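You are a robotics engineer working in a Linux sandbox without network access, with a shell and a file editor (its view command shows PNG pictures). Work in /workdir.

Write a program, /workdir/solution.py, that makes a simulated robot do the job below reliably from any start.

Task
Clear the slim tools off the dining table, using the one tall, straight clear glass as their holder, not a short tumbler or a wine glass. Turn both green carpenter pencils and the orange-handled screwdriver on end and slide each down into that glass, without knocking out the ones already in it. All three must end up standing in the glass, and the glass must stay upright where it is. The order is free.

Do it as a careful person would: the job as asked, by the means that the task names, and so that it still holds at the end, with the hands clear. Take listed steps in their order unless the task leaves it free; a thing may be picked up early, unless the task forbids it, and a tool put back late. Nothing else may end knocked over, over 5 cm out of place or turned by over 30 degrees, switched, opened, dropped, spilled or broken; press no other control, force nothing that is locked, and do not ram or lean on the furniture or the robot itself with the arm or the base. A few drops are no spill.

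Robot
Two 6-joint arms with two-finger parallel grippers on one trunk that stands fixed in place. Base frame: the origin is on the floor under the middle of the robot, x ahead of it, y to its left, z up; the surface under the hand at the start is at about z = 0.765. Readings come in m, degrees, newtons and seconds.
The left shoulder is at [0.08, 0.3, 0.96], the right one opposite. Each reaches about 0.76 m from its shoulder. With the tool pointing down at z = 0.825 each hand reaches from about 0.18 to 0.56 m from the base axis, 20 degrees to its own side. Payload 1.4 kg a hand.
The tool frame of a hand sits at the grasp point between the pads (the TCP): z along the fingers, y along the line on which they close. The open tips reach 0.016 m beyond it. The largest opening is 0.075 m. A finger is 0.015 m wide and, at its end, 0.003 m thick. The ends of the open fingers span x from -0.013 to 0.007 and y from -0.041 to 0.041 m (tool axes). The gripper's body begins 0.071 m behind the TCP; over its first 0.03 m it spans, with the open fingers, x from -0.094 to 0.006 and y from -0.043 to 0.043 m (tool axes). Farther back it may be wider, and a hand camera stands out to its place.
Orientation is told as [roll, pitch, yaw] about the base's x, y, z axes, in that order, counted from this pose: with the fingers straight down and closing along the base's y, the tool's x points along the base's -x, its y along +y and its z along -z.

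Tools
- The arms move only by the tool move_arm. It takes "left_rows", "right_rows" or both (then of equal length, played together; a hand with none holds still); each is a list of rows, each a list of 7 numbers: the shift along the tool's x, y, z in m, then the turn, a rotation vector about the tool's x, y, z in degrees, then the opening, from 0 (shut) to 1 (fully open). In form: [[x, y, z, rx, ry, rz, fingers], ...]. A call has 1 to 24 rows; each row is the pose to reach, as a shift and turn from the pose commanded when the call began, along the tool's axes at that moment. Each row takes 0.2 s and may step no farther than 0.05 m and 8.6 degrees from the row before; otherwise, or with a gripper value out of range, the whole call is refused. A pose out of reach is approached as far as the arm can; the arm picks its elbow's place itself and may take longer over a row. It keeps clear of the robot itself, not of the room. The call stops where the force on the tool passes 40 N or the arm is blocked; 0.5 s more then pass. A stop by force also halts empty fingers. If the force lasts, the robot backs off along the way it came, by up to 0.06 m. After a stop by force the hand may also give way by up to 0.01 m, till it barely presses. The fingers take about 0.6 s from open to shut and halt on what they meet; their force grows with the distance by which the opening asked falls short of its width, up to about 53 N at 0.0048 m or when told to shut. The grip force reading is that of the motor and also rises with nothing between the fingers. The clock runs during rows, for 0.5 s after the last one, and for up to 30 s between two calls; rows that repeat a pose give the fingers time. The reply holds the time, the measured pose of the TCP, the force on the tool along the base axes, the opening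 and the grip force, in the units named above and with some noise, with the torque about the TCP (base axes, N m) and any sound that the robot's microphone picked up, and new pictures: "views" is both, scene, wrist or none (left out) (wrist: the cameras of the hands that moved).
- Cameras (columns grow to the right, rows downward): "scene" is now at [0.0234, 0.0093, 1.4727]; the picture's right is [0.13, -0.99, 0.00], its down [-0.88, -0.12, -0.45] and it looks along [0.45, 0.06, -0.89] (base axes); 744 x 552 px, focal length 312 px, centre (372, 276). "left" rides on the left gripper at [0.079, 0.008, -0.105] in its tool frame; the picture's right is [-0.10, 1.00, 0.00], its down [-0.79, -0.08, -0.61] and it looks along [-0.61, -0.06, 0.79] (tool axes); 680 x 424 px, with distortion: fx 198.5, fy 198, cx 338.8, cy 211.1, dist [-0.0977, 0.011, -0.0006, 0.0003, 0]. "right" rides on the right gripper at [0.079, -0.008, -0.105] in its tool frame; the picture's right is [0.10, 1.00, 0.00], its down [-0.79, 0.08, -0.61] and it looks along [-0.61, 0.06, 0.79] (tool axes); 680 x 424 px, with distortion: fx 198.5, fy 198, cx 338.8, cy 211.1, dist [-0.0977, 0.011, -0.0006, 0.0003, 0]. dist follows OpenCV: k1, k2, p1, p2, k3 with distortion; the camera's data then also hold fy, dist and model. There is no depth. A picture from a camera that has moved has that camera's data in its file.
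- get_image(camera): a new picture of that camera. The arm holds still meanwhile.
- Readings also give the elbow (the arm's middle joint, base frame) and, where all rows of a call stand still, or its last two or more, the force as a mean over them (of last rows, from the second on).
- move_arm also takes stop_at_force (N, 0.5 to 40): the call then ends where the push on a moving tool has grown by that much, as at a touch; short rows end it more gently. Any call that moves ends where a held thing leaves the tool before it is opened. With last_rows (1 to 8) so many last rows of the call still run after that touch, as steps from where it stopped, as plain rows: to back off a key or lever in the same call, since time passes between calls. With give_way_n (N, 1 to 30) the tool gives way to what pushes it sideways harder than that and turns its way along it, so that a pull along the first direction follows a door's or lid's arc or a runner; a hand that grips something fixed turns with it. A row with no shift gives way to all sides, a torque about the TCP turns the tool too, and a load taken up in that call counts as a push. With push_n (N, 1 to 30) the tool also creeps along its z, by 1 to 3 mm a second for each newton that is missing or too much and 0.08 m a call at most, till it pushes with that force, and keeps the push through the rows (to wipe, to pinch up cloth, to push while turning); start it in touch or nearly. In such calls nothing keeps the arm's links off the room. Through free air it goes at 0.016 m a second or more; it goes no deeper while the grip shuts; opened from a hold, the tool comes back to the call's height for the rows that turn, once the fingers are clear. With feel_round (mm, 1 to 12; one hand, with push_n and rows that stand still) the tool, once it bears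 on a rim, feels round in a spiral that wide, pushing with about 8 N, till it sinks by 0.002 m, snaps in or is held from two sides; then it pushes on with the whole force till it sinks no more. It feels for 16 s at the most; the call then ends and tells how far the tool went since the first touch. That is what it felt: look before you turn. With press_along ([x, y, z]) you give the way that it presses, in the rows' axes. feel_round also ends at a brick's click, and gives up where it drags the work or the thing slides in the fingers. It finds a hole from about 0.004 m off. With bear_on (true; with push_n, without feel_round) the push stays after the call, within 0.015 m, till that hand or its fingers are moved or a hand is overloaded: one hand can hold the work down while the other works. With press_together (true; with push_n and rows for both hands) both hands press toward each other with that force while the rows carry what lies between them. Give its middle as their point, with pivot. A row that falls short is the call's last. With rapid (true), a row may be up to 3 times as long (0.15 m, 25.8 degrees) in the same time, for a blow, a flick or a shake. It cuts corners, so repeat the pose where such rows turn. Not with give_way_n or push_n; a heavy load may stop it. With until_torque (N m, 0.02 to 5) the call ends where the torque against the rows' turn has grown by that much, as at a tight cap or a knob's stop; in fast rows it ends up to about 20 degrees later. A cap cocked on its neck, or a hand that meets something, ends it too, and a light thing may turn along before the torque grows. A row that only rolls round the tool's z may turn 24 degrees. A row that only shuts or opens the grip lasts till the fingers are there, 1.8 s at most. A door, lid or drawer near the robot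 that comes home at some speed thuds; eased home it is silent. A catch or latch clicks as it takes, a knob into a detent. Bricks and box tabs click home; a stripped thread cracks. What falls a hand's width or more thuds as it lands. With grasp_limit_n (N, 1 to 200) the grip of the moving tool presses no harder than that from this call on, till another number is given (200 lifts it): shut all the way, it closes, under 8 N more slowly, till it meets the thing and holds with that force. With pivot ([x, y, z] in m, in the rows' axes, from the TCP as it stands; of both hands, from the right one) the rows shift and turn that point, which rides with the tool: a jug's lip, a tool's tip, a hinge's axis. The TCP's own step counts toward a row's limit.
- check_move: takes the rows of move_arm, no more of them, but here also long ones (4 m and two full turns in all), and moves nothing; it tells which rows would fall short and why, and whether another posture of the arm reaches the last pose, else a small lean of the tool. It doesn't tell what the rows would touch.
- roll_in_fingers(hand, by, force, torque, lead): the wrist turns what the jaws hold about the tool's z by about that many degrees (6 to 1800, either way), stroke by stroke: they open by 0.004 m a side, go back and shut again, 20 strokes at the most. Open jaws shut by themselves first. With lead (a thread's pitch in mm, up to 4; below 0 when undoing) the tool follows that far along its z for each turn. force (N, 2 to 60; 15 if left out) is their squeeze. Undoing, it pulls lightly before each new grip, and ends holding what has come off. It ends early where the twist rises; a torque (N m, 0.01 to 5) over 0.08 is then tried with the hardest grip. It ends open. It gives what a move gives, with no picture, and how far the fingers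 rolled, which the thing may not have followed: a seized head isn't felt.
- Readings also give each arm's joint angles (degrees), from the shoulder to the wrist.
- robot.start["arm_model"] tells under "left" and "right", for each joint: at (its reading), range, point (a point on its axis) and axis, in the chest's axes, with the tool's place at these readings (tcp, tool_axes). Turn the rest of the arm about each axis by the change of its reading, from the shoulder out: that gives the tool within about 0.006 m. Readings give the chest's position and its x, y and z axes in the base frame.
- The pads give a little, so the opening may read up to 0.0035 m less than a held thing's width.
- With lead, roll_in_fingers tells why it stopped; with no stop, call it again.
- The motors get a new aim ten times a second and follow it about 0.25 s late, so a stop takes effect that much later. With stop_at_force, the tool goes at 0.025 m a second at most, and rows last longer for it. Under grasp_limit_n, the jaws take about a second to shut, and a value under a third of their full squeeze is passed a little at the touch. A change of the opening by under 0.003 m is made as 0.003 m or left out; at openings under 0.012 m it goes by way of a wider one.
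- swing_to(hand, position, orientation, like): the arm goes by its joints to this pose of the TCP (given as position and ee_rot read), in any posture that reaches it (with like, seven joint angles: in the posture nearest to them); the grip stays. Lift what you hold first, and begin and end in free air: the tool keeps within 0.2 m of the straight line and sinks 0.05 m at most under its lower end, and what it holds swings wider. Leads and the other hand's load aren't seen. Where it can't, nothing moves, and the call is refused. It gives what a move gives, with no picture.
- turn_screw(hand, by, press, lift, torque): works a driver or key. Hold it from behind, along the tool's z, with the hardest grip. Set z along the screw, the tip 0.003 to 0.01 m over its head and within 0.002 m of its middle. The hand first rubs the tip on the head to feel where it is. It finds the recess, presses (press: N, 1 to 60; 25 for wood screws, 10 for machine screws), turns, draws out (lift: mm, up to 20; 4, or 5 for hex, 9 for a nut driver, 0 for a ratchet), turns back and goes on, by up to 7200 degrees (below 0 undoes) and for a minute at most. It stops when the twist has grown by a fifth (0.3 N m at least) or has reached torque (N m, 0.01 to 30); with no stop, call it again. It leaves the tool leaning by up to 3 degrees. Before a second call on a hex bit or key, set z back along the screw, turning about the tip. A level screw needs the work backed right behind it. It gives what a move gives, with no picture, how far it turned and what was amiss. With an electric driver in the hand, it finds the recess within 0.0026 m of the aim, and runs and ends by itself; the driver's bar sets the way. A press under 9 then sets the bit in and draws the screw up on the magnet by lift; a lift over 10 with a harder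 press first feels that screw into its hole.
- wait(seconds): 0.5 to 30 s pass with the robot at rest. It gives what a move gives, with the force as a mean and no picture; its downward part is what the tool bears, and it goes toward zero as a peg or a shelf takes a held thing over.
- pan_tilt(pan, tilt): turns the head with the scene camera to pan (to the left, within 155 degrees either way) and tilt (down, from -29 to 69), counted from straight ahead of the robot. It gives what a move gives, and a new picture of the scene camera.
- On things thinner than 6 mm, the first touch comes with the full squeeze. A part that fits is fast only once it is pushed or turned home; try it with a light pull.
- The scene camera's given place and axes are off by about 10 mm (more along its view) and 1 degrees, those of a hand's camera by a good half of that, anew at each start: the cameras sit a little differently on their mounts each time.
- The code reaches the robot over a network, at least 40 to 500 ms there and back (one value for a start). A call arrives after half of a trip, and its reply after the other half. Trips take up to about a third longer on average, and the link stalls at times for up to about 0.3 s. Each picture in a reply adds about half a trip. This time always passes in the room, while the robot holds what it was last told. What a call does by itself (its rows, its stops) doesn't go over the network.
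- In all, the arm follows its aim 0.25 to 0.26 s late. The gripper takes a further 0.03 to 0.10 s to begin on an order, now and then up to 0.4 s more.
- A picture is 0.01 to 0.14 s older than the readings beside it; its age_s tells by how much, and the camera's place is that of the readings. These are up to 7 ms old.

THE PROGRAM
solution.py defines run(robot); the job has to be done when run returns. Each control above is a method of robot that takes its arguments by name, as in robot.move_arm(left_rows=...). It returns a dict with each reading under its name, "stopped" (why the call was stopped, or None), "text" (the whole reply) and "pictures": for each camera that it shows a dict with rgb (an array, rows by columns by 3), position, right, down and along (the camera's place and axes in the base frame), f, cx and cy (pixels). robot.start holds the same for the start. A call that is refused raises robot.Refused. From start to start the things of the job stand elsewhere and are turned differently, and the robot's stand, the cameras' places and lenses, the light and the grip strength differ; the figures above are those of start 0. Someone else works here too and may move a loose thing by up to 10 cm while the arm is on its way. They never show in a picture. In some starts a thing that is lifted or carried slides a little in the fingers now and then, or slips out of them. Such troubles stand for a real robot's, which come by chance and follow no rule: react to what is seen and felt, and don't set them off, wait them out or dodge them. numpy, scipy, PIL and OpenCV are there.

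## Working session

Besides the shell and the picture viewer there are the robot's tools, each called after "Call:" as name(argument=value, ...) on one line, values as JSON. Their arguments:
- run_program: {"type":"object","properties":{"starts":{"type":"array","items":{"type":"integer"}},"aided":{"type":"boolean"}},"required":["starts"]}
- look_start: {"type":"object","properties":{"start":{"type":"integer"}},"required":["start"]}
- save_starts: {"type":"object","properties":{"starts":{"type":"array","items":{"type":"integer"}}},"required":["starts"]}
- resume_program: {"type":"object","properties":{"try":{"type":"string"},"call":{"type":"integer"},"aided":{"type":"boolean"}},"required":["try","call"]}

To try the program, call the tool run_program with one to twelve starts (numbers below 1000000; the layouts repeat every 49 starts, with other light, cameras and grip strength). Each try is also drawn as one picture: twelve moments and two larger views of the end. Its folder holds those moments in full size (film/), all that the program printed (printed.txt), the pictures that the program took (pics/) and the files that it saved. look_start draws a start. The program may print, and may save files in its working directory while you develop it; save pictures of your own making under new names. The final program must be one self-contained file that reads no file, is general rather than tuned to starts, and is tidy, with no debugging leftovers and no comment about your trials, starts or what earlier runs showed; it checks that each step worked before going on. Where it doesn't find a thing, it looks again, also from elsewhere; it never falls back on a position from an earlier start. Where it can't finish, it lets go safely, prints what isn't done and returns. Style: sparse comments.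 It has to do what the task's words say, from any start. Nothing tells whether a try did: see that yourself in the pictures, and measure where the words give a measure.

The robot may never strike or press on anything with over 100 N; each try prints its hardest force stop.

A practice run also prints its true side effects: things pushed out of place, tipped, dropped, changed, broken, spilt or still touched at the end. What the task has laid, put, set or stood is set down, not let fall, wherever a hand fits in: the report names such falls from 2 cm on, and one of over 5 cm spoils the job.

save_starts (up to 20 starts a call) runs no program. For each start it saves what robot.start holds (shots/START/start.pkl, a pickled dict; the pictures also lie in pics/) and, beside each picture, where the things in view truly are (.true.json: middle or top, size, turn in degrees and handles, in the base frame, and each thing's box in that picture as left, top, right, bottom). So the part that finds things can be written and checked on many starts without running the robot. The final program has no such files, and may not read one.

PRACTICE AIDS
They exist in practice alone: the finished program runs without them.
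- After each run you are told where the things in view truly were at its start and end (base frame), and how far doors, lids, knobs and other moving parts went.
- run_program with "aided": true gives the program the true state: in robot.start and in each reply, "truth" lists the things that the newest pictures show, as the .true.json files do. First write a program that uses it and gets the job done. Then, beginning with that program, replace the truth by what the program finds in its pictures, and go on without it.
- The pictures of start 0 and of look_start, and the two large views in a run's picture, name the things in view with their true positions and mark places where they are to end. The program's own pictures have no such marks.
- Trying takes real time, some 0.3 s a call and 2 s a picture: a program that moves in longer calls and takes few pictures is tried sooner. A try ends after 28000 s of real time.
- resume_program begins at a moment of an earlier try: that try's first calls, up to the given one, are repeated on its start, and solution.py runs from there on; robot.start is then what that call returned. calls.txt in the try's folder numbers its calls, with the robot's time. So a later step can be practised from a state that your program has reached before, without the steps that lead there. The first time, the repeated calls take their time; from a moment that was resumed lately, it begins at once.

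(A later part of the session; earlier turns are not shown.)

```bash
cd /workdir && cat src/p5_arm.py src/p6_plan.py
```

```text
# Motion

class Arm:
    """Plays joint paths as rows and makes up for the friction and droop of the joints."""

    def __init__(self, robot, hand):
        self.robot, self.hand = robot, hand
        self.read(robot.start)
        self.aim, self.way, self.droop = self.q.copy(), np.zeros(6), np.zeros(6)
        self.opening = WIDEST

    def read(self, reply):
        self.q, self.width = joints(self.hand, reply), reply[self.hand + "_width"]

    def play(self, aims):
        place, axes = forward(self.hand, self.aim)
        places, turns = forward(self.hand, aims)
        rows = np.c_[(places - place) @ axes, Rotation.from_matrix(axes.T @ turns).as_rotvec(degrees=True),
                     np.full(len(aims), self.opening / WIDEST)]
        reply = self.robot.move_arm(**{self.hand + "_rows": rows.tolist()})
        trace_reply(self, reply, aims[-1])
        self.read(reply)
        self.aim = aims[-1]
        astray = np.linalg.norm(forward(self.hand, self.q)[0] - places[-1]) > 0.04
        if reply["stopped"] or astray:
            self.aim, self.way, self.droop = self.q.copy(), np.zeros(6), np.zeros(6)
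            raise Trouble(f"the {self.hand} arm was stopped: {reply['stopped'] or 'it fell short'}")

    def grip(self, opening):
        self.opening = float(np.clip(opening, 0, WIDEST))
        self.play(np.tile(self.aim, (3, 1)))

    def follow(self, path, pace=1.0, in_air=True):
        """Goes through these joint readings."""
        path = np.vstack([self.q, path])
        path = np.vstack([np.linspace(a, b, 2 + int(np.abs(b - a).max() / 0.02))[1:] for a, b in zip(path, path[1:])])
        aims, way = [self.aim], self.way
        for q, step in zip(path, np.diff(np.vstack([self.q, path]), axis=0)):
            way = np.clip(way + step / 0.002, -1, 1)
            aims.append(np.clip(q + FRICTION * way + self.droop, LOWEST + 0.005, HIGHEST - 0.005))
        aims = np.array(aims)
        places, axes = forward(self.hand, aims)
        turns = Rotation.from_matrix(np.swapaxes(axes[:-1], 1, 2) @ axes[1:]).magnitude()
        efforts = np.maximum.reduce([np.linalg.norm(np.diff(places, axis=0), axis=1) / 0.03, turns / 0.09,
                                     np.abs(np.diff(aims, axis=0)).max(1) / 0.1]) / pace
        efforts = np.r_[0, np.cumsum(efforts + 1e-9)]
        calls = int(efforts[-1] / 22) + 1
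        share = np.linspace(0, 1, int(efforts[-1] / calls) + 2)[1:]
        share = np.r_[share - np.sin(2 * np.pi * share) / (4 * np.pi), 1]
        for call in range(calls):
            self.play(vector(*(np.interp((call + share) * efforts[-1] / calls, efforts, a) for a in aims.T)))
        self.way = way
        if in_air:
            self.droop = np.clip(self.aim - self.q - FRICTION * way, -0.05, 0.05)


# Choice of grips

# at: the fingertips' place along the tool; side: +1 with the camera toward the tool's tip; angles in degrees:
# tilt of the fingers toward the camera's side, lean about the tool's axis, skew about the vertical.
Grip = namedtuple("Grip", "at side tilt lean skew cost")
Plan = namedtuple("Plan", "cost hand grip target")
NO_PLAN = Plan(np.inf, None, None, None)
HOVER, OVER_RIM, STAND_OFF = 0.06, 0.03, 0.06
PAD = np.array([0.0, 0.0, 0.008])
HEADINGS = np.radians(np.arange(-180, 180, 7.5))
HEAD = np.array([0.02, 0.0, 1.47])

STANDING_GRIPS = {
    "pencil": [Grip(0.018, 1, 28, 0, 0, 0), Grip(0.017, 1, 20, 0, 0, 0.4), Grip(0.014, 1, 10, 0, 0, 1),
               Grip(0.012, 1, 0, 0, 0, 1.6), Grip(0.113, -1, 28, 0, 0, 2), Grip(0.113, -1, 20, 0, 0, 2.6)],
    "screwdriver": [Grip(0.05, 1, tilt, lean, 0, (25 - tilt) / 30 + abs(lean) / 15)
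                    for tilt, lean in product((25, 15, 5, -5), (0, 12, -12))],
}
MOVING_GRIPS = {
    kind: [Grip(at, side, tilt, lean, skew, abs(at - places[0]) / 0.04 + abs(tilt) / 60 + leans[lean] + abs(skew) / 15)
           for at, side, tilt, lean, skew in product(places, (1, -1), (20, 0, -20, -35, -45), leans, (0, 30, -30))]
    for kind, places, leans in (("pencil", (0.065, 0.012, 0.116), {0: 0, 8: 1.5, -8: 1.5}),
                                ("screwdriver", (0.055, 0.135, 0.18), {0: 0, 12: 0.4, -12: 0.4, 22: 1.5, -22: 1.5}))
}


def jaw_gap(kind, grip):
    return SHAPES[kind].width + (0.022 if kind == "pencil" else 0.028 - abs(grip.lean) * 0.0004) + abs(grip.skew) * 0.0004


def grip_pose(kind, grip, butt, way, height=0.0):
    """Pose of the open hand with its lowest fingertip this high over the table."""
    tilt, lean, skew = np.radians([grip.tilt, grip.lean, grip.skew])
    local = turn(2, skew) @ turn(0, lean) @ hand_axes(grip.side * level(0.0), UP, tilt)
    rise = np.abs(local[2]) @ (0.006, jaw_gap(kind, grip) / 2, 0.016)
    offset = local[:, 2] * (0.016, min(rise - SHAPES[kind].height, 0.016), 0)
    frame = turn(2, np.arctan2(way[..., 1], way[..., 0]))
    return (butt + grip.at * way) * (1, 1, 0) - frame @ offset + (TABLE + rise + height) * UP, frame @ local


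class Hold:
    """Where a tool lies in the hand: butt and way in tool axes, from (slide, lift, shift, pivot, yaw)."""

    def __init__(self, kind, state):
        self.kind, self.state, self.shape = kind, state, SHAPES[kind]
        slide, lift, shift, pivot, yaw = np.moveaxis(state, -1, 0)
        self.way = vector(np.cos(pivot) * np.cos(yaw), np.sin(yaw), np.sin(pivot) * np.cos(yaw))
        self.butt = PAD + vector(-lift * np.sin(pivot), shift, lift * np.cos(pivot)) - slide[..., None] * self.way

    @classmethod
    def of(cls, kind, butt, way, place, axes):
        butt, way = (butt - place) @ axes - PAD, way @ axes
        pivot = np.arctan2(way[2], way[0])
        return cls(kind, np.array([-butt @ way, butt @ (-np.sin(pivot), 0, np.cos(pivot)), 0, pivot, 0]))

    @classmethod
    def after(cls, kind, grip):
        butt, way = (TABLE + SHAPES[kind].height) * UP, level(0.0)
        return cls.of(kind, butt, way, *grip_pose(kind, grip._replace(skew=0), butt, way))

    def point(self, along):
        return self.butt + along * self.way

    def load(self):
        return [(*self.point(along), self.shape.width / 2) for along in np.linspace(0, self.shape.length, 7)]

    def foot(self):
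        """The end farther from the fingers, and the way to it."""
        if self.state[0] < self.shape.length / 2:
            return self.point(self.shape.length), self.way
        return self.butt, -self.way

    def grip(self, taken):
        """What has become of the grip that was taken."""
        tilt = (np.degrees(self.state[3]) + 90) % 180 - 90
        return taken._replace(at=self.state[0], tilt=np.clip(tilt, -45, 45), skew=0)

    def upright(self, place, heading, down=-UP):
        """Pose of the hand that has the tool on end, its foot at place."""
        def frame(first, second):
            second = unit(second - dot(second, first)[..., None] * first)
            return np.stack(np.broadcast_arrays(first, second, np.cross(first, second)), -1)

        foot, way = self.foot()
        axes = frame(down, level(heading + np.pi / 2)) @ frame(way, np.array([0.0, 1, 0])).T
        return place - apply(axes, foot), axes


def finger_edges(widths):
    """Points on the edges of both fingers, in tool axes."""
    outline = np.array([(0.006, -0.07), (0.006, 0.016), (-0.006, 0.016), (-0.042, -0.02), (-0.062, -0.04)])
    x, z = np.vstack([np.linspace(a, b, 20) for a, b in zip(outline, outline[1:])]).T
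    thickness = 0.003 + 0.3 * (0.016 - z)
    return np.vstack([vector(x, side * (width / 2 + share * thickness), z)
                      for width in widths for side in (1, -1) for share in (0, 0.5, 1)])


def lowest_foot(hold, spot, heading, down=-UP):
    """How low the tool's foot can go at this spot from the glass's axis before the fingers near the rim."""
    place, axes = hold.upright(spot * (1, 1, 0), heading, down)
    edges = finger_edges([hold.shape.width, hold.shape.width + 0.009])
    points = place[..., None, :] + edges @ np.swapaxes(axes, -1, -2)
    from_wall = np.abs(np.linalg.norm(points[..., :2], axis=-1) - RIM_RADIUS)
    return np.where(from_wall < 0.004, RIM + 0.003 - points[..., 2], 0).max(-1)


def reach_cost(slack):
    return crowding(slack, 0.25, 0.03)


class Planner:
    def __init__(self, belief, room):
        self.belief, self.room = belief, room
        self.failed = Counter()

    def gripping(self, hand, kind, grip, butt, way, skip):
        """Cost of gripping tools that lie so, and the joint angles over them."""
        low, slack = self.belief.solve(hand, *grip_pose(kind, grip, butt, way))
        high, more = self.belief.solve(hand, *grip_pose(kind, grip, butt, way, HOVER))
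        cost = 1.5 * reach_cost(np.minimum(slack, more + 0.03))
        able = np.isfinite(cost)
        if able.any():
            things, table = self.room.gaps(hand, np.array([low[able], high[able]]), jaw_gap(kind, grip), skip=skip)
            gap = np.minimum(things.min((0, 2)), table[..., :LINK_COUNT].min((0, 2)) + 0.015)
            cost[able] += 4 * crowding(gap, 0.03, 0.004)
        return cost, high

    def standing(self, hand, hold, headings=HEADINGS):
        """Cost of standing a held tool in the glass from each heading, and the joint angles over the rim."""
        glass, back = self.room.glass, STAND_OFF * level(headings)
        foot = max(lowest_foot(hold, 0.006 * level(0.0), 0.0), GLASS_FLOOR)
        feet = [glass - back + (RIM + OVER_RIM) * UP] + [glass + 0 * back + z * UP for z in (RIM + OVER_RIM, foot)]
        q, slack = self.belief.solve(hand, *hold.upright(np.array(feet), headings))
        things, table = self.room.gaps(hand, q, hold.shape.width, skip=["glass"])
        cost = 1.5 * reach_cost(slack.min(0)) + 6 * crowding(slack.min(0), 0.12, 0.03)
        cost += 4 * crowding(np.minimum(things, table).min((0, 2)), 0.05, 0.01)
        centres, radii = balls(hand, q[1], hold.shape.width)
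        for z in (RIM, RIM + 0.08):
            in_sight = (to_segment(centres, HEAD, glass + z * UP) - radii).min(-1)
            cost += 0.7 * np.clip(1 - in_sight / 0.04, 0, 1.5)
        return cost + 60 * max(foot - GLASS_FLOOR - 0.01, 0), q[0]

    def entry(self, hand, hold, heading, contents, tried):
        """Foot and top of the line on which a held tool slides in, clear of the wall and of the contents."""
        spots = np.vstack([0 * UP] + [radius * level(heading + HEADINGS[::4]) for radius in (0.005, 0.01, 0.017)])
        feet, tops = np.moveaxis(list(product(spots + GLASS_FLOOR * UP, spots + RIM * UP)), 1, 0)
        share, down = np.linspace(0, 1, 12), unit(feet - tops)
        lines = feet[:, None] + share[:, None] * (tops - feet)[:, None]
        radii = np.where(share > 0.7, hold.shape.width / 2, 0.005)
        wall = (BORE_RADIUS - np.linalg.norm(lines[..., :2], axis=-1) - radii + 0.006 * (1 - share)).min(1)
        cost = 2 * np.square(np.clip(1 - wall / 0.013, 0, None)) + 2 * np.arccos(-down[:, 2])
        if hold.kind == "pencil":
            # Let go with a lean, it falls against the wall and leaves the middle free.
            lean = np.hypot(down @ level(heading) / 0.1, down @ level(heading + np.pi / 2) / 0.15)
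            cost += 1.5 * np.clip(1 - lean, 0, None)
            cost += sum(0.25 * (1 + unit(down * (1, 1, 0)) @ unit(top * (1, 1, 0))) for _, top in contents)
        for pencil in contents:
            gap = (to_segment(lines, *pencil) - 0.005 - radii).min(1)
            cost += 2 * np.square(np.clip(1 - gap / 0.008, 0, None))
        for top in tried:
            cost += 1.5 * (np.linalg.norm(tops - top, axis=1) < 0.007)
        cost += 100 * np.maximum(lowest_foot(hold, feet, heading, down) - GLASS_FLOOR, 0)
        for places in (feet, tops + OVER_RIM * UP):
            slack = self.belief.solve(hand, *hold.upright(self.room.glass + places, heading, down))[1]
            cost += 2 * np.square(np.clip(1 - slack / 0.1, 0, None))
        trace("   entry", (feet[cost.argmin(), :2] * 1000).round(0), (tops[cost.argmin(), :2] * 1000).round(0), cost.min())
        return feet[cost.argmin()], tops[cost.argmin()]

    def direct(self, kind, butts, ways, skip):
        """For tools that lie so: hand, grip and the cost of taking each straight to the glass."""
        for hand in SIDE:
            for grip in STANDING_GRIPS[kind]:
                standing, over_rim = self.standing(hand, Hold.after(kind, grip))
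                if np.isfinite(standing).any():
                    cost, high = self.gripping(hand, kind, grip, butts, ways, skip)
                    travel = 0.3 * np.abs(high[:, None] - over_rim).max(-1)
                    yield hand, grip, grip.cost + cost + (standing + travel).min(1)

    def plan(self, tool, butt, way, prefer=NO_PLAN):
        """The best way to go on with a tool: to the glass, or first to a better place on the table."""
        kind, skip = tool.kind, [tool.name]

        def rank(plan):
            return plan.cost + 0.5 * (plan.hand != prefer.hand) + 0.5 * (plan.grip != prefer.grip) + self.failed[plan[1:3]]

        plans = [Plan(cost[0], hand, grip, None) for hand, grip, cost in self.direct(kind, butt[None], way[None], skip)]
        if min(map(rank, plans + [NO_PLAN])) > 5.5:
            places = self.better_places(kind, butt + 0.06 * way, skip)
            takes = [(hand, grip, *self.gripping(hand, kind, grip, butt[None], way[None], skip))
                     for hand in SIDE for grip in MOVING_GRIPS[kind]]
            for hand, grip, first, high in sorted(takes, key=lambda take: take[1].cost + take[2][0])[:16]:
                cost, target = self.laying(hand, kind, grip._replace(skew=0), high, places, skip)
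                plans.append(Plan(2 + grip.cost + first[0] + cost, hand, grip, target))
        return min([NO_PLAN] + plans, key=rank)

    def better_places(self, kind, near, skip=()):
        """Butts and ways at which a tool would lie on bare table, and the cost of going on from there."""
        shape = SHAPES[kind]
        x, y, heading = np.meshgrid(np.arange(0.2, 0.65, 0.04), np.arange(-0.52, 0.53, 0.04), HEADINGS[::3])
        ways = level(heading.ravel())
        butts = vector(x.ravel(), y.ravel(), TABLE + shape.height) - ways * shape.length / 2
        points = butts[:, None] + np.linspace(0, shape.length, 6)[:, None] * ways[:, None]
        space = np.minimum(self.room.lookup(self.room.free, points), self.room.from_things(points, skip)).min(1)
        roomy = space >= min(0.055, np.sort(space)[-100])
        butts, ways = butts[roomy], ways[roomy]
        later = np.min([cost for _, _, cost in self.direct(kind, butts, ways, skip)] + [np.full(len(ways), 20)], 0)
        later = later + 3 * np.linalg.norm(butts + 0.06 * ways - near, axis=1)
        good = np.argsort(later)[:400]
        return butts[good], ways[good], later[good]

    def laying(self, hand, kind, grip, start, places, skip=()):
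        """Cost of laying a tool down at the best of these places, and its butt and way there."""
        butts, ways, later = places
        cost, there = self.gripping(hand, kind, grip, butts, ways, skip)
        cost += later + 0.3 * np.abs(there - start).max(-1)
        return cost.min(), (butts[cost.argmin()], ways[cost.argmin()])

    def viewpoint(self, hand, start, target, distance):
        """Joint angles at which the hand's camera looks down on target, and their cost."""
        heading, tilt, lean = np.random.default_rng(0).uniform((-np.pi, -0.7, -0.6), (np.pi, 0.8, 0.6), (5000, 3)).T
        axes = hand_axes(level(heading), UP, tilt) @ turn(0, lean)
        gaze = axes @ GAZE
        q, slack = self.belief.solve(hand, target - distance * gaze - axes @ CAMERA, axes)
        q, gaze, slack = q[slack > 0.05], gaze[slack > 0.05], slack[slack > 0.05]
        if not len(q):
            return None, np.inf
        things, table = self.room.gaps(hand, q, WIDEST)
        cost = (4 * np.arccos(-gaze[:, 2]) + 0.5 * reach_cost(slack) + 0.15 * np.abs(q - start).max(-1)
                + 2 * crowding(np.minimum(things, table).min(-1), 0.06, 0.025))
        return q[cost.argmin()], cost.min()
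```

```bash
cd /workdir && sed -n 1,330p src/p7_job.py
```

```text
# The job

class Tool:
    """A tool on the table. Its state in the belief is the middle of its marks and its heading."""

    def __init__(self, kind, name):
        self.kind, self.name, self.shape = kind, name, SHAPES[kind]
        self.sure, self.tries = 0.0, 0

    def line(self, state):
        """Butt and way."""
        x, y, heading = np.moveaxis(state[self.name], -1, 0)
        return vector(x, y, TABLE + self.shape.height) - np.mean(self.shape.marks) * level(heading), level(heading)

    def marks(self, state):
        butt, way = self.line(state)
        return [butt + along * way for along in self.shape.marks]

    def ends(self, state):
        butt, way = self.line(state)
        return butt, butt + self.shape.length * way


Carried = namedtuple("Carried", "arm kind plan tried")
NOISE = {"pencil": (0.0006, 0.0012), "screwdriver": (0.0012, 0.003)}
HELD_NOISE = {"pencil": (0.0006, 0.0015), "screwdriver": (0.0012, 0.004)}
PLAY = {"pencil": (0.007, 0.002, 0.0005, 0.2, 0.015), "screwdriver": (0.007, 0.003, 0.0015, 0.2, 0.06)}
EMPTY = 0.0015


class Job:
    def __init__(self, robot):
        self.robot = robot
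        self.arms = {hand: Arm(robot, hand) for hand in SIDE}
        self.belief = Belief(robot.start)
        self.room = Room(self.belief)
        self.planner = Planner(self.belief, self.room)
        self.first_views = [View(robot.start, hand, self.arms) for hand in SIDE]
        self.tools, self.names = [], 0
        self.stowed = dict.fromkeys(SHAPES, 0)
        self.contents, self.recount = [], 0
        self.views, self.rims = [], []
        self.calibrated = set()
        self.pan = 0.0
        self.carried, self.setbacks = None, 0

    # Looking

    def picture(self, camera, pan=None):
        if pan is None:
            reply = self.robot.get_image(camera=camera)
        else:
            self.pan, reply = pan, self.robot.pan_tilt(pan=float(pan), tilt=62.0)
        trace_note(reply)
        return self.belief.correct(View(reply, camera, self.arms))

    def head_picture(self, point):
        pan = np.clip(np.degrees(np.arctan2(point[1], point[0])), -80, 80)
        return self.picture("scene", pan if abs(pan - self.pan) > 25 else None)

    def notice(self, view):
        """Takes in a picture; returns the names of the things that it shows."""
        if view.camera in SIDE and view.width[view.camera] > 0.07:
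            self.see_fingers(view)
        seen = {"glass"} if self.room.glass is not None and self.see_glass(view) else set()
        for kind in SHAPES:
            seen |= self.see_lying(self.belief.correct(view), kind)
        self.belief.correct(view)
        self.refresh()
        trace_belief(self, view.camera, seen)
        return seen

    def refresh(self):
        self.room.rods = {tool.name: (*tool.ends(self.belief), tool.shape.width / 2 - 0.007) for tool in self.tools}
        if self.room.glass is not None:
            self.room.glass = vector(*self.belief["glass"], 0)

    def see_fingers(self, view):
        hand = view.camera
        for side in (1, -1):
            def tip(state):
                place, axes = self.belief.tool_pose(hand, view.q[hand], state)
                return place + axes @ (0.005, side * (view.width[hand] / 2 + 0.0015), 0.017)
            pixel = find_fingertip(view, self.belief.correct(view).project(tip(self.belief)))
            if pixel is not None:
                surprise = self.belief.update(self.belief.point_misfit(view, pixel, tip, 1.5), 12)
                trace("   fingertip", side, surprise)

    def see_glass(self, view, least=0.35):
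        rim = vector(*self.belief["glass"], RIM)
        if unit(self.belief.correct(view).eye - rim)[2] < 0.35:
            return False
        rims = [(score, at) for score, at in find_rims(view, rim - 0.125, rim + 0.125, least) if view.shows(at)]

        def misfit(at):
            noise = np.hypot(0.6, 0.001 * view.focal[0] / np.linalg.norm(at - view.eye))
            return self.belief.point_misfit(view, view.project(at), lambda s: vector(*s["glass"].T, RIM), noise)

        for score, at in rims:
            surprise = self.belief.update(misfit(at), 20) if score > 0.7 * rims[0][0] else np.inf
            trace("   rim", view.camera, score, ((at - rim) * 1000).round(1), surprise)
            if surprise < 20:
                return True
        rims = [(score, at) for score, at in rims if self.room.lookup(self.room.prisms[1][0], at) > 0]
        if rims and rims[0][0] > 0.5 and view.shows(rim) and not hidden(view, rim):
            trace("   GLASS MOVED")
            self.belief.reset("glass", rims[0][1][:2], 0.1)
            self.belief.update(misfit(rims[0][1]))
            return True
        return False

    def see_lying(self, view, kind):
        sightings = [s for s in find_lying(view, kind) if self.may_lie(view, s)]
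        tools = [tool for tool in self.tools if tool.kind == kind]

        def match(tool, sighting, gate):
            marks = tool.marks(self.belief)
            if to_segment(sighting.marks.mean(0), *marks) > 0.09:
                return np.inf
            agree = np.sign((sighting.marks[1] - sighting.marks[0]) @ (marks[1] - marks[0]) + 1e-12)
            order = slice(None, None, int(agree))
            surprise = self.belief.update(self.belief.rod_misfit(
                view, view.project(sighting.marks)[order], sighting.clear[order], tool.marks, NOISE[kind]), gate)
            if surprise < gate:
                tool.sure += agree * sighting.sure * 0.3 / np.linalg.norm(marks[0] - view.eye)
                if tool.sure < 0:
                    tool.sure *= -1
                    self.belief[tool.name][2] += np.pi
            return surprise + 4 * np.sum(~sighting.clear)

        seen, used = set(), set()
        pairs = [(match(tool, s, 0), i, j) for i, tool in enumerate(tools) for j, s in enumerate(sightings)]
        for first, i, j in sorted(pairs):
            if tools[i].name not in seen and j not in used and first < 100 and match(tools[i], sightings[j], 25) < 25:
                seen.add(tools[i].name)
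                used.add(j)
        trace("   lying", kind, [(s.marks.mean(0)[:2].round(3), is_whole(s), round(float(s.sure), 1)) for s in sightings], [(round(float(p), 1), i, j) for p, i, j in pairs if p < np.inf])
        for j, sighting in enumerate(sightings):
            middle, way = sighting.marks.mean(0), sighting.marks[1] - sighting.marks[0]
            if j in used or not is_whole(sighting):
                continue
            unseen = sorted((t for t in tools if t.name not in seen),
                            key=lambda t: np.linalg.norm(self.belief[t.name][:2] - middle[:2]))
            moved = unseen and np.linalg.norm(self.belief[unseen[0].name][:2] - middle[:2]) < 0.14
            if moved and (len(tools) + self.stowed[kind] >= SHAPES[kind].count or self.in_view(view, unseen[0])):
                tool = unseen[0]
            elif len(tools) < SHAPES[kind].count:
                self.names += 1
                tool = Tool(kind, f"{kind} {self.names}")
                tools.append(tool)
                self.tools.append(tool)
            else:
                continue
            trace("   PLACED", tool.name, middle)
            tool.sure = 0.0
            self.belief.reset(tool.name, [*middle[:2], np.arctan2(way[1], way[0])], [0.1, 0.1, 0.5])
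            match(tool, sighting, np.inf)
            seen.add(tool.name)
        return seen

    def may_lie(self, view, sighting):
        if self.room.lookup(self.room.inland, sighting.marks).min() < -0.06:
            return False
        in_glass = any(self.stowed.values()) and behind_glass(view, sighting.marks, self.room.glass, self.room.glass_top)
        return not np.all(in_glass) and self.room.lookup(self.room.prisms[0][0], sighting.marks).max() > 0.01

    def in_view(self, view, tool):
        marks = np.array(tool.marks(self.belief))
        return view.shows(marks).all() and not hidden(view, marks).any()

    def survey(self):
        """With the arms out of the way, maps the table and finds the tools that lie on it."""
        for arm in self.arms.values():
            self.park(arm)
        views = self.views = [self.picture("scene", pan) for pan in (40, -40, 0)]
        self.room.scan(views)
        if not self.room.prisms:
            self.room.furnish(views[-1], [], [])
        if self.room.glass_top > RIM:
            self.stowed["screwdriver"] = int(any(shows_handle(view, self.room.glass) for view in views))
            self.room.glass_top = self.room.glass_top if self.stowed["screwdriver"] else RIM
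        seen = set().union(*(self.notice(view) for view in views[::-1]))
        self.tools = [t for t in self.tools if t.name in seen or not any(self.in_view(view, t) for view in views)]
        self.stowed["pencil"] = min(self.stowed["pencil"], SHAPES["pencil"].count - len(self.lying("pencil")))
        while self.first_views:
            self.notice(self.first_views.pop())
        self.map_room()
        if "glass" not in seen and not self.stowed["screwdriver"]:
            self.find_glass()

    def map_room(self):
        views = [self.belief.correct(view) for view in self.views]
        self.room.scan(views)
        self.rims = []
        for score, at in find_rims(views[-1], (0.1, -0.8), (1.0, 0.8)):
            if self.room.lookup(self.room.inland, at) > -0.05 and not hidden(views[-1], at, 0):
                self.rims.append((score, at))
        glass = self.room.glass
        others = [at for score, at in self.rims if score > 0.4 and (glass is None or np.hypot(*(at - glass)[:2]) > 0.06)]
        self.room.furnish(views[-1], [tool.ends(self.belief) for tool in self.tools], others)
        self.refresh()
        trace_room(self)

    def find_glass(self):
        """The glass is a lone rim near the robot that has the right size from above, too."""
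        def rank(rim):
            neighbours = sum(np.linalg.norm(at - rim[1]) < 0.14 for _, at in self.rims) - 1
            return 0.2 * min(neighbours, 2) + np.linalg.norm(rim[1][:2]) - 0.6 * rim[0]

        pixels = [self.views[-1].project(at) for _, at in sorted(self.rims, key=rank)[:4]]
        for pixel in pixels:
            at = Plane(self.belief.correct(self.views[-1]), RIM * UP, UP).points(pixel)
            self.belief.reset("glass", at[:2], 0.1)
            self.room.glass = at * (1, 1, 0)
            self.see_glass(self.views[-1], 0.25)
            self.map_room()
            try:
                view = self.look_down(None, vector(*self.belief["glass"], RIM), 0.22)
            except Trouble:
                continue
            self.notice(view)
            rim = vector(*self.belief["glass"], RIM)
            if find_rims(view, rim - 0.015, rim + 0.015, 0.45):
                return
        self.room.glass = None
        raise Trouble("the tall glass was not found")

    def look_down(self, hand, target, distance):
        """A picture of target from above, by this hand or by the one that gets there best."""
        options = {h: self.planner.viewpoint(h, self.arms[h].q, target, distance) for h in ([hand] if hand else SIDE)}
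        hand = min(options, key=lambda h: options[h][1])
        if not np.isfinite(options[hand][1]):
            raise Trouble("no place to look from")
        self.travel(self.arms[hand], options[hand][0], WIDEST)
        return self.picture(hand)

    def calibrate(self, hand, point):
        """Two looks from above teach where this hand and its camera truly are."""
        if hand not in self.calibrated:
            self.calibrated.add(hand)
            for target, distance in ((point, 0.36), (vector(*self.belief["glass"], RIM), 0.24)):
                try:
                    self.notice(self.look_down(hand, target, distance))
                except Trouble as trouble:
                    trace("   no look", trouble)
                    continue
            self.map_room()

    def look_into_glass(self, most):
        view = self.look_down(None, vector(*self.belief["glass"], RIM), 0.22)
        if "glass" in self.notice(view):
            self.contents = find_standing(view, self.room.glass, min(most, SHAPES["pencil"].count))
            self.stowed["pencil"] = max(len(self.contents), self.stowed["pencil"])

    def search(self, kind):
        """Looks over the table with the hand cameras for a tool that the head does not see."""
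        for x, y in ((0.2, -0.52), (0.2, 0.52), (0.4, -0.3), (0.4, 0.3), (0.3, 0), (0.6, 0), (0.55, -0.5), (0.55, 0.5)):
            target = vector(x, y, TABLE)
            if self.room.lookup(self.room.inland, target) > -0.1:
                try:
                    self.notice(self.look_down(None, target, 0.36))
                except Trouble:
                    continue
                if self.lying(kind):
                    break
        self.map_room()

    def lying(self, kind):
        return [tool for tool in self.tools if tool.kind == kind]

    # Moving

    def park(self, arm):
        if np.abs(arm.q - PARKED).max() > 0.1:
            arm.follow(self.room.route(arm.hand, arm.q, PARKED, max(arm.width, arm.opening)))

    def travel(self, arm, goal, opening=None, load=()):
        for other in self.arms.values():
            if other is not arm:
                self.park(other)
        if opening is not None:
            arm.opening = opening
        arm.follow(self.room.route(arm.hand, arm.q, goal, max(arm.width, arm.opening), load))
        self.belief.loosen(arm.hand + " offset", 0.003)

    def pose(self, arm):
        return self.belief.tool_pose(arm.hand, arm.q)

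    def glide(self, arm, place, axes=None, pace=0.7, in_air=True):
        """Moves the hand in a straight line; returns by how much it missed the place."""
        start, start_axes = self.pose(arm)
        swing = Rotation.from_matrix(start_axes.T @ (start_axes if axes is None else axes)).as_rotvec()
        share = np.linspace(0, 1, 9)[1:, None]
        path, slack = self.belief.solve(arm.hand, start + share * (place - start),
                                        start_axes @ Rotation.from_rotvec(share * swing).as_matrix())
        if slack.min() < -0.05:
            raise Trouble(f"the {arm.hand} hand cannot reach there")
        arm.follow(path, pace, in_air)
        return self.pose(arm)[0] - place

    def withdraw(self, arm, shift):
        """Moves away by shift, or rises by the shoulder where that is out of reach."""
        place, axes = self.pose(arm)
        if self.belief.solve(arm.hand, place + shift, axes)[1] > 0.01:
            self.glide(arm, place + shift)
        else:
            reach = max(np.linalg.norm((place - mount(arm.hand))[:2]), 0.2)
            arm.follow([arm.q - np.eye(6)[1] * shift[2] / reach], 0.7)

    def touch_table(self, arm, place, axes):
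        """Lowers the hand in small steps till it no longer follows."""
        before = np.inf
        for depth in np.arange(0, 0.025, 0.003):
            lag = self.glide(arm, place - depth * UP, axes, 0.4, in_air=False)[2]
            trace("   touch", depth, lag * 1000)
            if lag > max(0.003, before + 0.0018):
                return
            before = lag
        raise Trouble("the table was not felt")

    # Handling

    def hold(self, state=None):
        return Hold(self.carried.kind, (state or self.belief)["hold"])

    def foot(self):
        place, axes = self.pose(self.carried.arm)
        return place + axes @ self.hold().foot()[0]

    def check_grip(self):
```

```bash
cd /workdir && sed -n 331,700p src/p7_job.py
```

```text
        if self.carried.arm.width < EMPTY:
            raise Trouble(f"the {self.carried.kind} is not in the fingers")

    def approach(self, tool):
        """Brings a hand over the tool, looking on the way, and returns the plan that holds there."""
        plan = NO_PLAN
        for _ in range(8):
            plan = self.planner.plan(tool, *tool.line(self.belief), plan)
            trace("PLAN", tool.name, plan)
            if not np.isfinite(plan.cost):
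                raise Trouble(f"no grip on the {tool.kind} is within reach")
            arm = self.arms[plan.hand]
            if plan.hand not in self.calibrated:
                self.calibrate(plan.hand, tool.marks(self.belief)[0])
                continue
            goal = self.belief.solve(arm.hand, *grip_pose(tool.kind, plan.grip, *tool.line(self.belief), HOVER))[0]
            if self.pose(arm)[0][2] > RIM + 0.1:
                path = self.room.route(arm.hand, arm.q, goal, WIDEST)
                high = np.nonzero(forward(arm.hand, path)[0][:, 2] > RIM + 0.09)[0]
                self.travel(arm, path[min(high.max(initial=0) + 1, len(path) - 1)], WIDEST)
                self.notice(self.head_picture(tool.marks(self.belief)[0]))
                self.notice(self.picture(arm.hand))
                continue
            self.travel(arm, goal, jaw_gap(tool.kind, plan.grip))
            if tool.name not in self.notice(self.picture(arm.hand)):
                self.planner.failed[plan.hand, plan.grip] += 0.7
                raise Trouble(f"the {tool.kind} is no longer where it was")
            place, axes = grip_pose(tool.kind, plan.grip, *tool.line(self.belief), HOVER)
            cost = self.planner.gripping(arm.hand, tool.kind, plan.grip,
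                                         *(v[None] for v in tool.line(self.belief)), [tool.name])[0][0]
            here, here_axes = self.pose(arm)
            if np.isfinite(cost) and np.linalg.norm(place - here) < 0.02 and axes[:, 0] @ here_axes[:, 0] > 0.97:
                return plan
        raise Trouble(f"the hand did not get over the {tool.kind}")

    def pick(self, tool, plan):
        arm, kind = self.arms[plan.hand], tool.kind
        for _ in range(4):
            self.glide(arm, *grip_pose(kind, plan.grip, *tool.line(self.belief), 0.018))
            seen = self.notice(self.picture(arm.hand))
            place, axes = grip_pose(kind, plan.grip, *tool.line(self.belief))
            off = np.linalg.norm((place - self.pose(arm)[0])[:2])
            if tool.name not in seen or off > 0.02:
                raise Trouble(f"the {kind} is no longer where it was")
            if off < 0.004:
                break
        self.touch_table(arm, place, axes)
        self.belief.reset("hold", Hold.of(kind, *tool.line(self.belief), *self.pose(arm)).state,
                          [0.003, 0.002, 0.001, 0.04, 0.015])
        self.carried, self.setbacks = Carried(arm, kind, plan, []), 0
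        self.planner.failed[plan.hand, plan.grip] += 0.7
        self.tools.remove(tool)
        self.refresh()
        arm.grip(0)
        trace_hold(self)
        self.check_grip()
        self.withdraw(arm, HOVER * UP)
        self.check_grip()

    def held_sightings(self, view):
        """A measurement for each thing in the picture that may be the held tool."""
        arm, kind = self.carried[:2]
        shape = SHAPES[kind]
        alongs = np.array(shape.marks if kind == "pencil" else (shape.marks[1], shape.length))

        def marks(state):
            place, axes = self.belief.tool_pose(arm.hand, view.q[arm.hand], state)
            return [place + apply(axes, self.hold(state).point(along)) for along in alongs]

        def among_pencils(points):
            return behind_glass(view, points, self.room.glass) & (self.stowed["pencil"] > 0)

        a, b = marks(self.belief)
        way, sight = unit(b - a), a - self.belief.correct(view).eye
        plane = Plane(view, a, unit(sight - (sight @ way) * way), among_pencils if kind == "pencil" else None)
        for sighting in find_pencils(plane) if kind == "pencil" else find_blades(plane, way):
            astray = to_segment(sighting.marks.mean(0), a, b) if kind == "pencil" else np.linalg.norm(sighting.marks[0] - a)
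            if astray < 0.05:
                order = slice(None, None, 1 if (sighting.marks[1] - sighting.marks[0]) @ way > 0 else -1)
                ends = sighting.marks[order]
                clear = sighting.clear[order] & ~hidden(view, ends, 0) & ~among_pencils(ends)
                clear[0] |= kind == "screwdriver"
                clear &= np.abs(alongs - self.hold().state[0]) > 0.025
                trace("   held", view.camera, clear, ((ends - [a, b]) * 1000).round(0).tolist())
                yield self.belief.rod_misfit(view, view.project(ends), clear, marks, HELD_NOISE[kind])

    def see_held(self, views):
        """Measures how the tool lies in the hand, first by its line, then by its marks; returns if it was seen."""
        def take(misfit, part, gate=14):
            return self.belief.update(lambda state: misfit(state)[:, part], gate)

        line, marks, taken = slice(0, 2), slice(2, None), []
        for options in [list(self.held_sightings(view)) for view in views]:
            best = min(options, key=lambda misfit: take(misfit, line, 0), default=None)
            trace("    fit line", [round(take(m, line, 0), 1) for m in options])
            if best and take(best, line) < 14:
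                taken.append(best)
        for misfit in taken:
            trace("    fit marks", round(take(misfit, marks, 0), 1))
            take(misfit, marks)
        trace_hold(self)
        return bool(taken)

    def look_at_work(self, play):
        """Looks at the glass and at the held tool, which may have slid by play; returns if each was seen."""
        self.check_grip()
        views = [self.picture(self.carried.arm.hand), self.head_picture(self.room.glass)]
        views.reverse()
        glass = any([self.see_glass(view) for view in views])
        self.refresh()
        self.belief.loosen("hold", play * np.array(PLAY[self.carried.kind]))
        held = self.see_held(views)
        trace_belief(self, "both", (glass, held))
        return glass, held

    def lay_down(self):
        """Sets the held tool down on bare table, where it can be taken well."""
        arm, kind, plan, _ = self.carried
        target, grip = plan.target, self.hold().grip(plan.grip)
        if target is None or self.setbacks:
            places = self.planner.better_places(kind, self.pose(arm)[0])
            cost, target = self.planner.laying(arm.hand, kind, grip, arm.q, places)
            if not np.isfinite(cost):
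                raise Trouble(f"there is no place to lay the {kind} down")
        self.travel(arm, self.belief.solve(arm.hand, *grip_pose(kind, grip, *target, HOVER))[0], load=self.hold().load())
        self.look_at_work(1)
        grip = self.hold().grip(grip)
        self.glide(arm, *grip_pose(kind, grip, *target, 0.015))
        self.check_grip()
        self.touch_table(arm, *grip_pose(kind, grip, *target))
        self.let_go(jaw_gap(kind, grip))
        self.withdraw(arm, HOVER * UP)

    def let_go(self, opening):
        arm, self.carried = self.carried.arm, None
        if not self.setbacks:
            self.planner.failed.clear()
        arm.grip(opening)

    def bring_to_glass(self):
        """Turns the held tool on end beside the glass's mouth; returns the hand's heading."""
        arm, kind = self.carried[:2]
        blind, seen = np.zeros(len(HEADINGS)), False
        for _ in range(6):
            cost, q = self.planner.standing(arm.hand, self.hold())
            cost += blind + 0.3 * np.abs(q - arm.q).max(-1)
            best = cost.argmin()
            trace("   heading", np.degrees(HEADINGS[best]), cost[best])
            if not np.isfinite(cost[best]):
                raise Trouble(f"the {kind} cannot be brought to the glass as it is held")
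            shift = np.linalg.norm(forward(arm.hand, q[best])[0] - forward(arm.hand, arm.q)[0])
            if seen and shift < 0.03 and self.foot()[2] > RIM + 0.015:
                return HEADINGS[best]
            self.travel(arm, q[best], load=self.hold().load())
            seen = all(self.look_at_work(1))
            blind += 2 * (not seen) * (np.cos(HEADINGS - HEADINGS[best]) > 0.85)
        raise Trouble(f"the {kind} or the glass is not in sight")

    def stand_in_glass(self):
        """Slides the held tool down into the glass along its own length and leaves it there."""
        arm, kind, _, tried = self.carried
        heading = self.bring_to_glass()
        foot, top = self.planner.entry(arm.hand, self.hold(), heading, self.contents, tried)
        down = unit(foot - top)

        def on_line(height):
            return self.room.glass + foot + down * (height - foot[2]) / down[2]

        def go(height):
            return self.glide(arm, *self.hold().upright(on_line(height), heading, down), 0.5)[2]

        def check():
            lost = not self.look_at_work(0.3)[1] and self.foot()[2] > RIM
            if lost or np.linalg.norm(self.foot() - on_line(self.foot()[2])) > 0.02:
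                raise Trouble(f"the {kind} is not in line with the glass")

        go(RIM + OVER_RIM)
        check()
        height = RIM + 0.014
        go(height)
        tried.append(top)
        while height > (bottom := max(lowest_foot(self.hold(), foot, heading, down), GLASS_FLOOR - 0.008)) + 0.001:
            before, height, droop = height, max(height - 0.012, bottom), arm.droop
            lag = go(height)
            trace("   down", height, lag * 1000)
            if lag > 0.0045 and height > GLASS_FLOOR + 0.004:
                lag = go(height)
                trace("   down again", height, lag * 1000)
            trace_hold(self)
            self.check_grip()
            if lag > 0.0045:
                arm.droop = droop
                self.glide(arm, *self.pose(arm), in_air=False)
                break
            if height < RIM - 0.045 <= before:
                check()
        trace("   RELEASE at", (self.foot()[2] - GLASS_FLOOR) * 1000)
        if self.foot()[2] > max(bottom, GLASS_FLOOR) + (0.012 if len(tried) < 3 else 0.03):
            if kind == "screwdriver" and self.contents and self.foot()[2] < RIM - 0.08:
                # The handle rests on a pencil: rocking it tips that pencil toward the wall.
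                nearest = min((end for _, end in self.contents), key=lambda end: np.linalg.norm(end - top))
                rocked = unit(down - 0.13 * unit(nearest - top + 1e-6))
                self.glide(arm, *self.hold().upright(self.foot() - 0.003 * UP, heading, rocked), 0.4, in_air=False)
                self.withdraw(arm, 0.015 * UP)
            go(RIM + OVER_RIM)
            raise Trouble(f"the {kind} did not slide down")
        self.left_at_glass()
        self.stowed[kind] += 1
        self.let_go(arm.width + 0.011)
        self.withdraw(arm, (0.03 if kind == "pencil" else 0.01) * UP)
            arm.grip(WIDEST)
        self.withdraw(arm, 0.04 * UP - 0.07 * level(heading))

    def left_at_glass(self):
        """Notes that the carried tool may now stand in the glass."""
        if self.carried.kind == "pencil":
            self.recount = self.stowed["pencil"] + 1
        else:
            self.room.glass_top = GLASS_FLOOR + SHAPES["screwdriver"].length

    def back_off(self):
        """After a setback, finds out if the tool is still held and lifts the hands clear."""
        self.setbacks += 1
        if self.carried:
            self.carried.arm.grip(0)
            if self.carried.arm.width < EMPTY:
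                if np.linalg.norm((self.foot() - self.room.glass)[:2]) < 0.08:
                    self.left_at_glass()
                self.let_go(0.025)
        for arm in self.arms.values():
            lowest = self.foot() if self.carried and arm is self.carried.arm else self.pose(arm)[0]
            at_glass = self.room.glass is not None and np.linalg.norm((lowest - self.room.glass)[:2]) < 0.06
            rise = (self.room.glass_top + OVER_RIM if at_glass else TABLE + HOVER) - lowest[2]
            if rise > 0.01:
                self.withdraw(arm, rise * UP)

    # The whole

    def unfold(self):
        for arm in self.arms.values():
            raised = arm.q + np.radians([0, -15, 0, 5, 0, 0])
            arm.follow([raised, np.r_[raised[0], PARKED[1:]], PARKED])

    def next_tool(self):
        """Pencils go first, for the screwdriver's handle would be in the fingers' way."""
        for kind, shape in SHAPES.items():
            if not self.stowed["screwdriver"]:
                if self.stowed[kind] < shape.count and not self.lying(kind):
                    self.search(kind)
                tools = [tool for tool in self.lying(kind) if tool.tries < 5]
                if tools:
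                    return min(tools, key=lambda tool: tool.tries + np.linalg.norm(self.belief[tool.name][:2]))
        return None

    def step(self):
        """Does what is due next; returns True when nothing is."""
        if self.carried:
            if self.carried.plan.target or self.setbacks >= 3:
                self.lay_down()
            else:
                self.stand_in_glass()
            return False
        most, self.recount = self.recount, 0
        if most:
            self.look_into_glass(most)
        self.survey()
        tool = self.next_tool()
        if tool:
            tool.tries += 1
            self.pick(tool, self.approach(tool))
        return tool is None

    def attempt(self, action):
        try:
            return action()
        except (Trouble, self.robot.Refused) as trouble:
            print("Setback:", trouble)
            trace("SETBACK", trouble)
            if action != self.back_off:
                self.attempt(self.back_off)
            return False

    def work(self):
        self.attempt(self.unfold)
        for _ in range(45):
            if self.attempt(self.step):
                break
        for _ in range(3):
            if self.carried:
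                self.attempt(self.lay_down)
        for arm in self.arms.values():
            self.attempt(lambda: self.park(arm))
        undone = [f"{shape.count - self.stowed[kind]} {kind}" for kind, shape in SHAPES.items()
                  if self.stowed[kind] < shape.count]
        print("Not done: " + " and ".join(undone) + " not in the glass" if undone else "All three stand in the glass.")


def run(robot):
    trace_note(robot.start)
    Job(robot).work()
```

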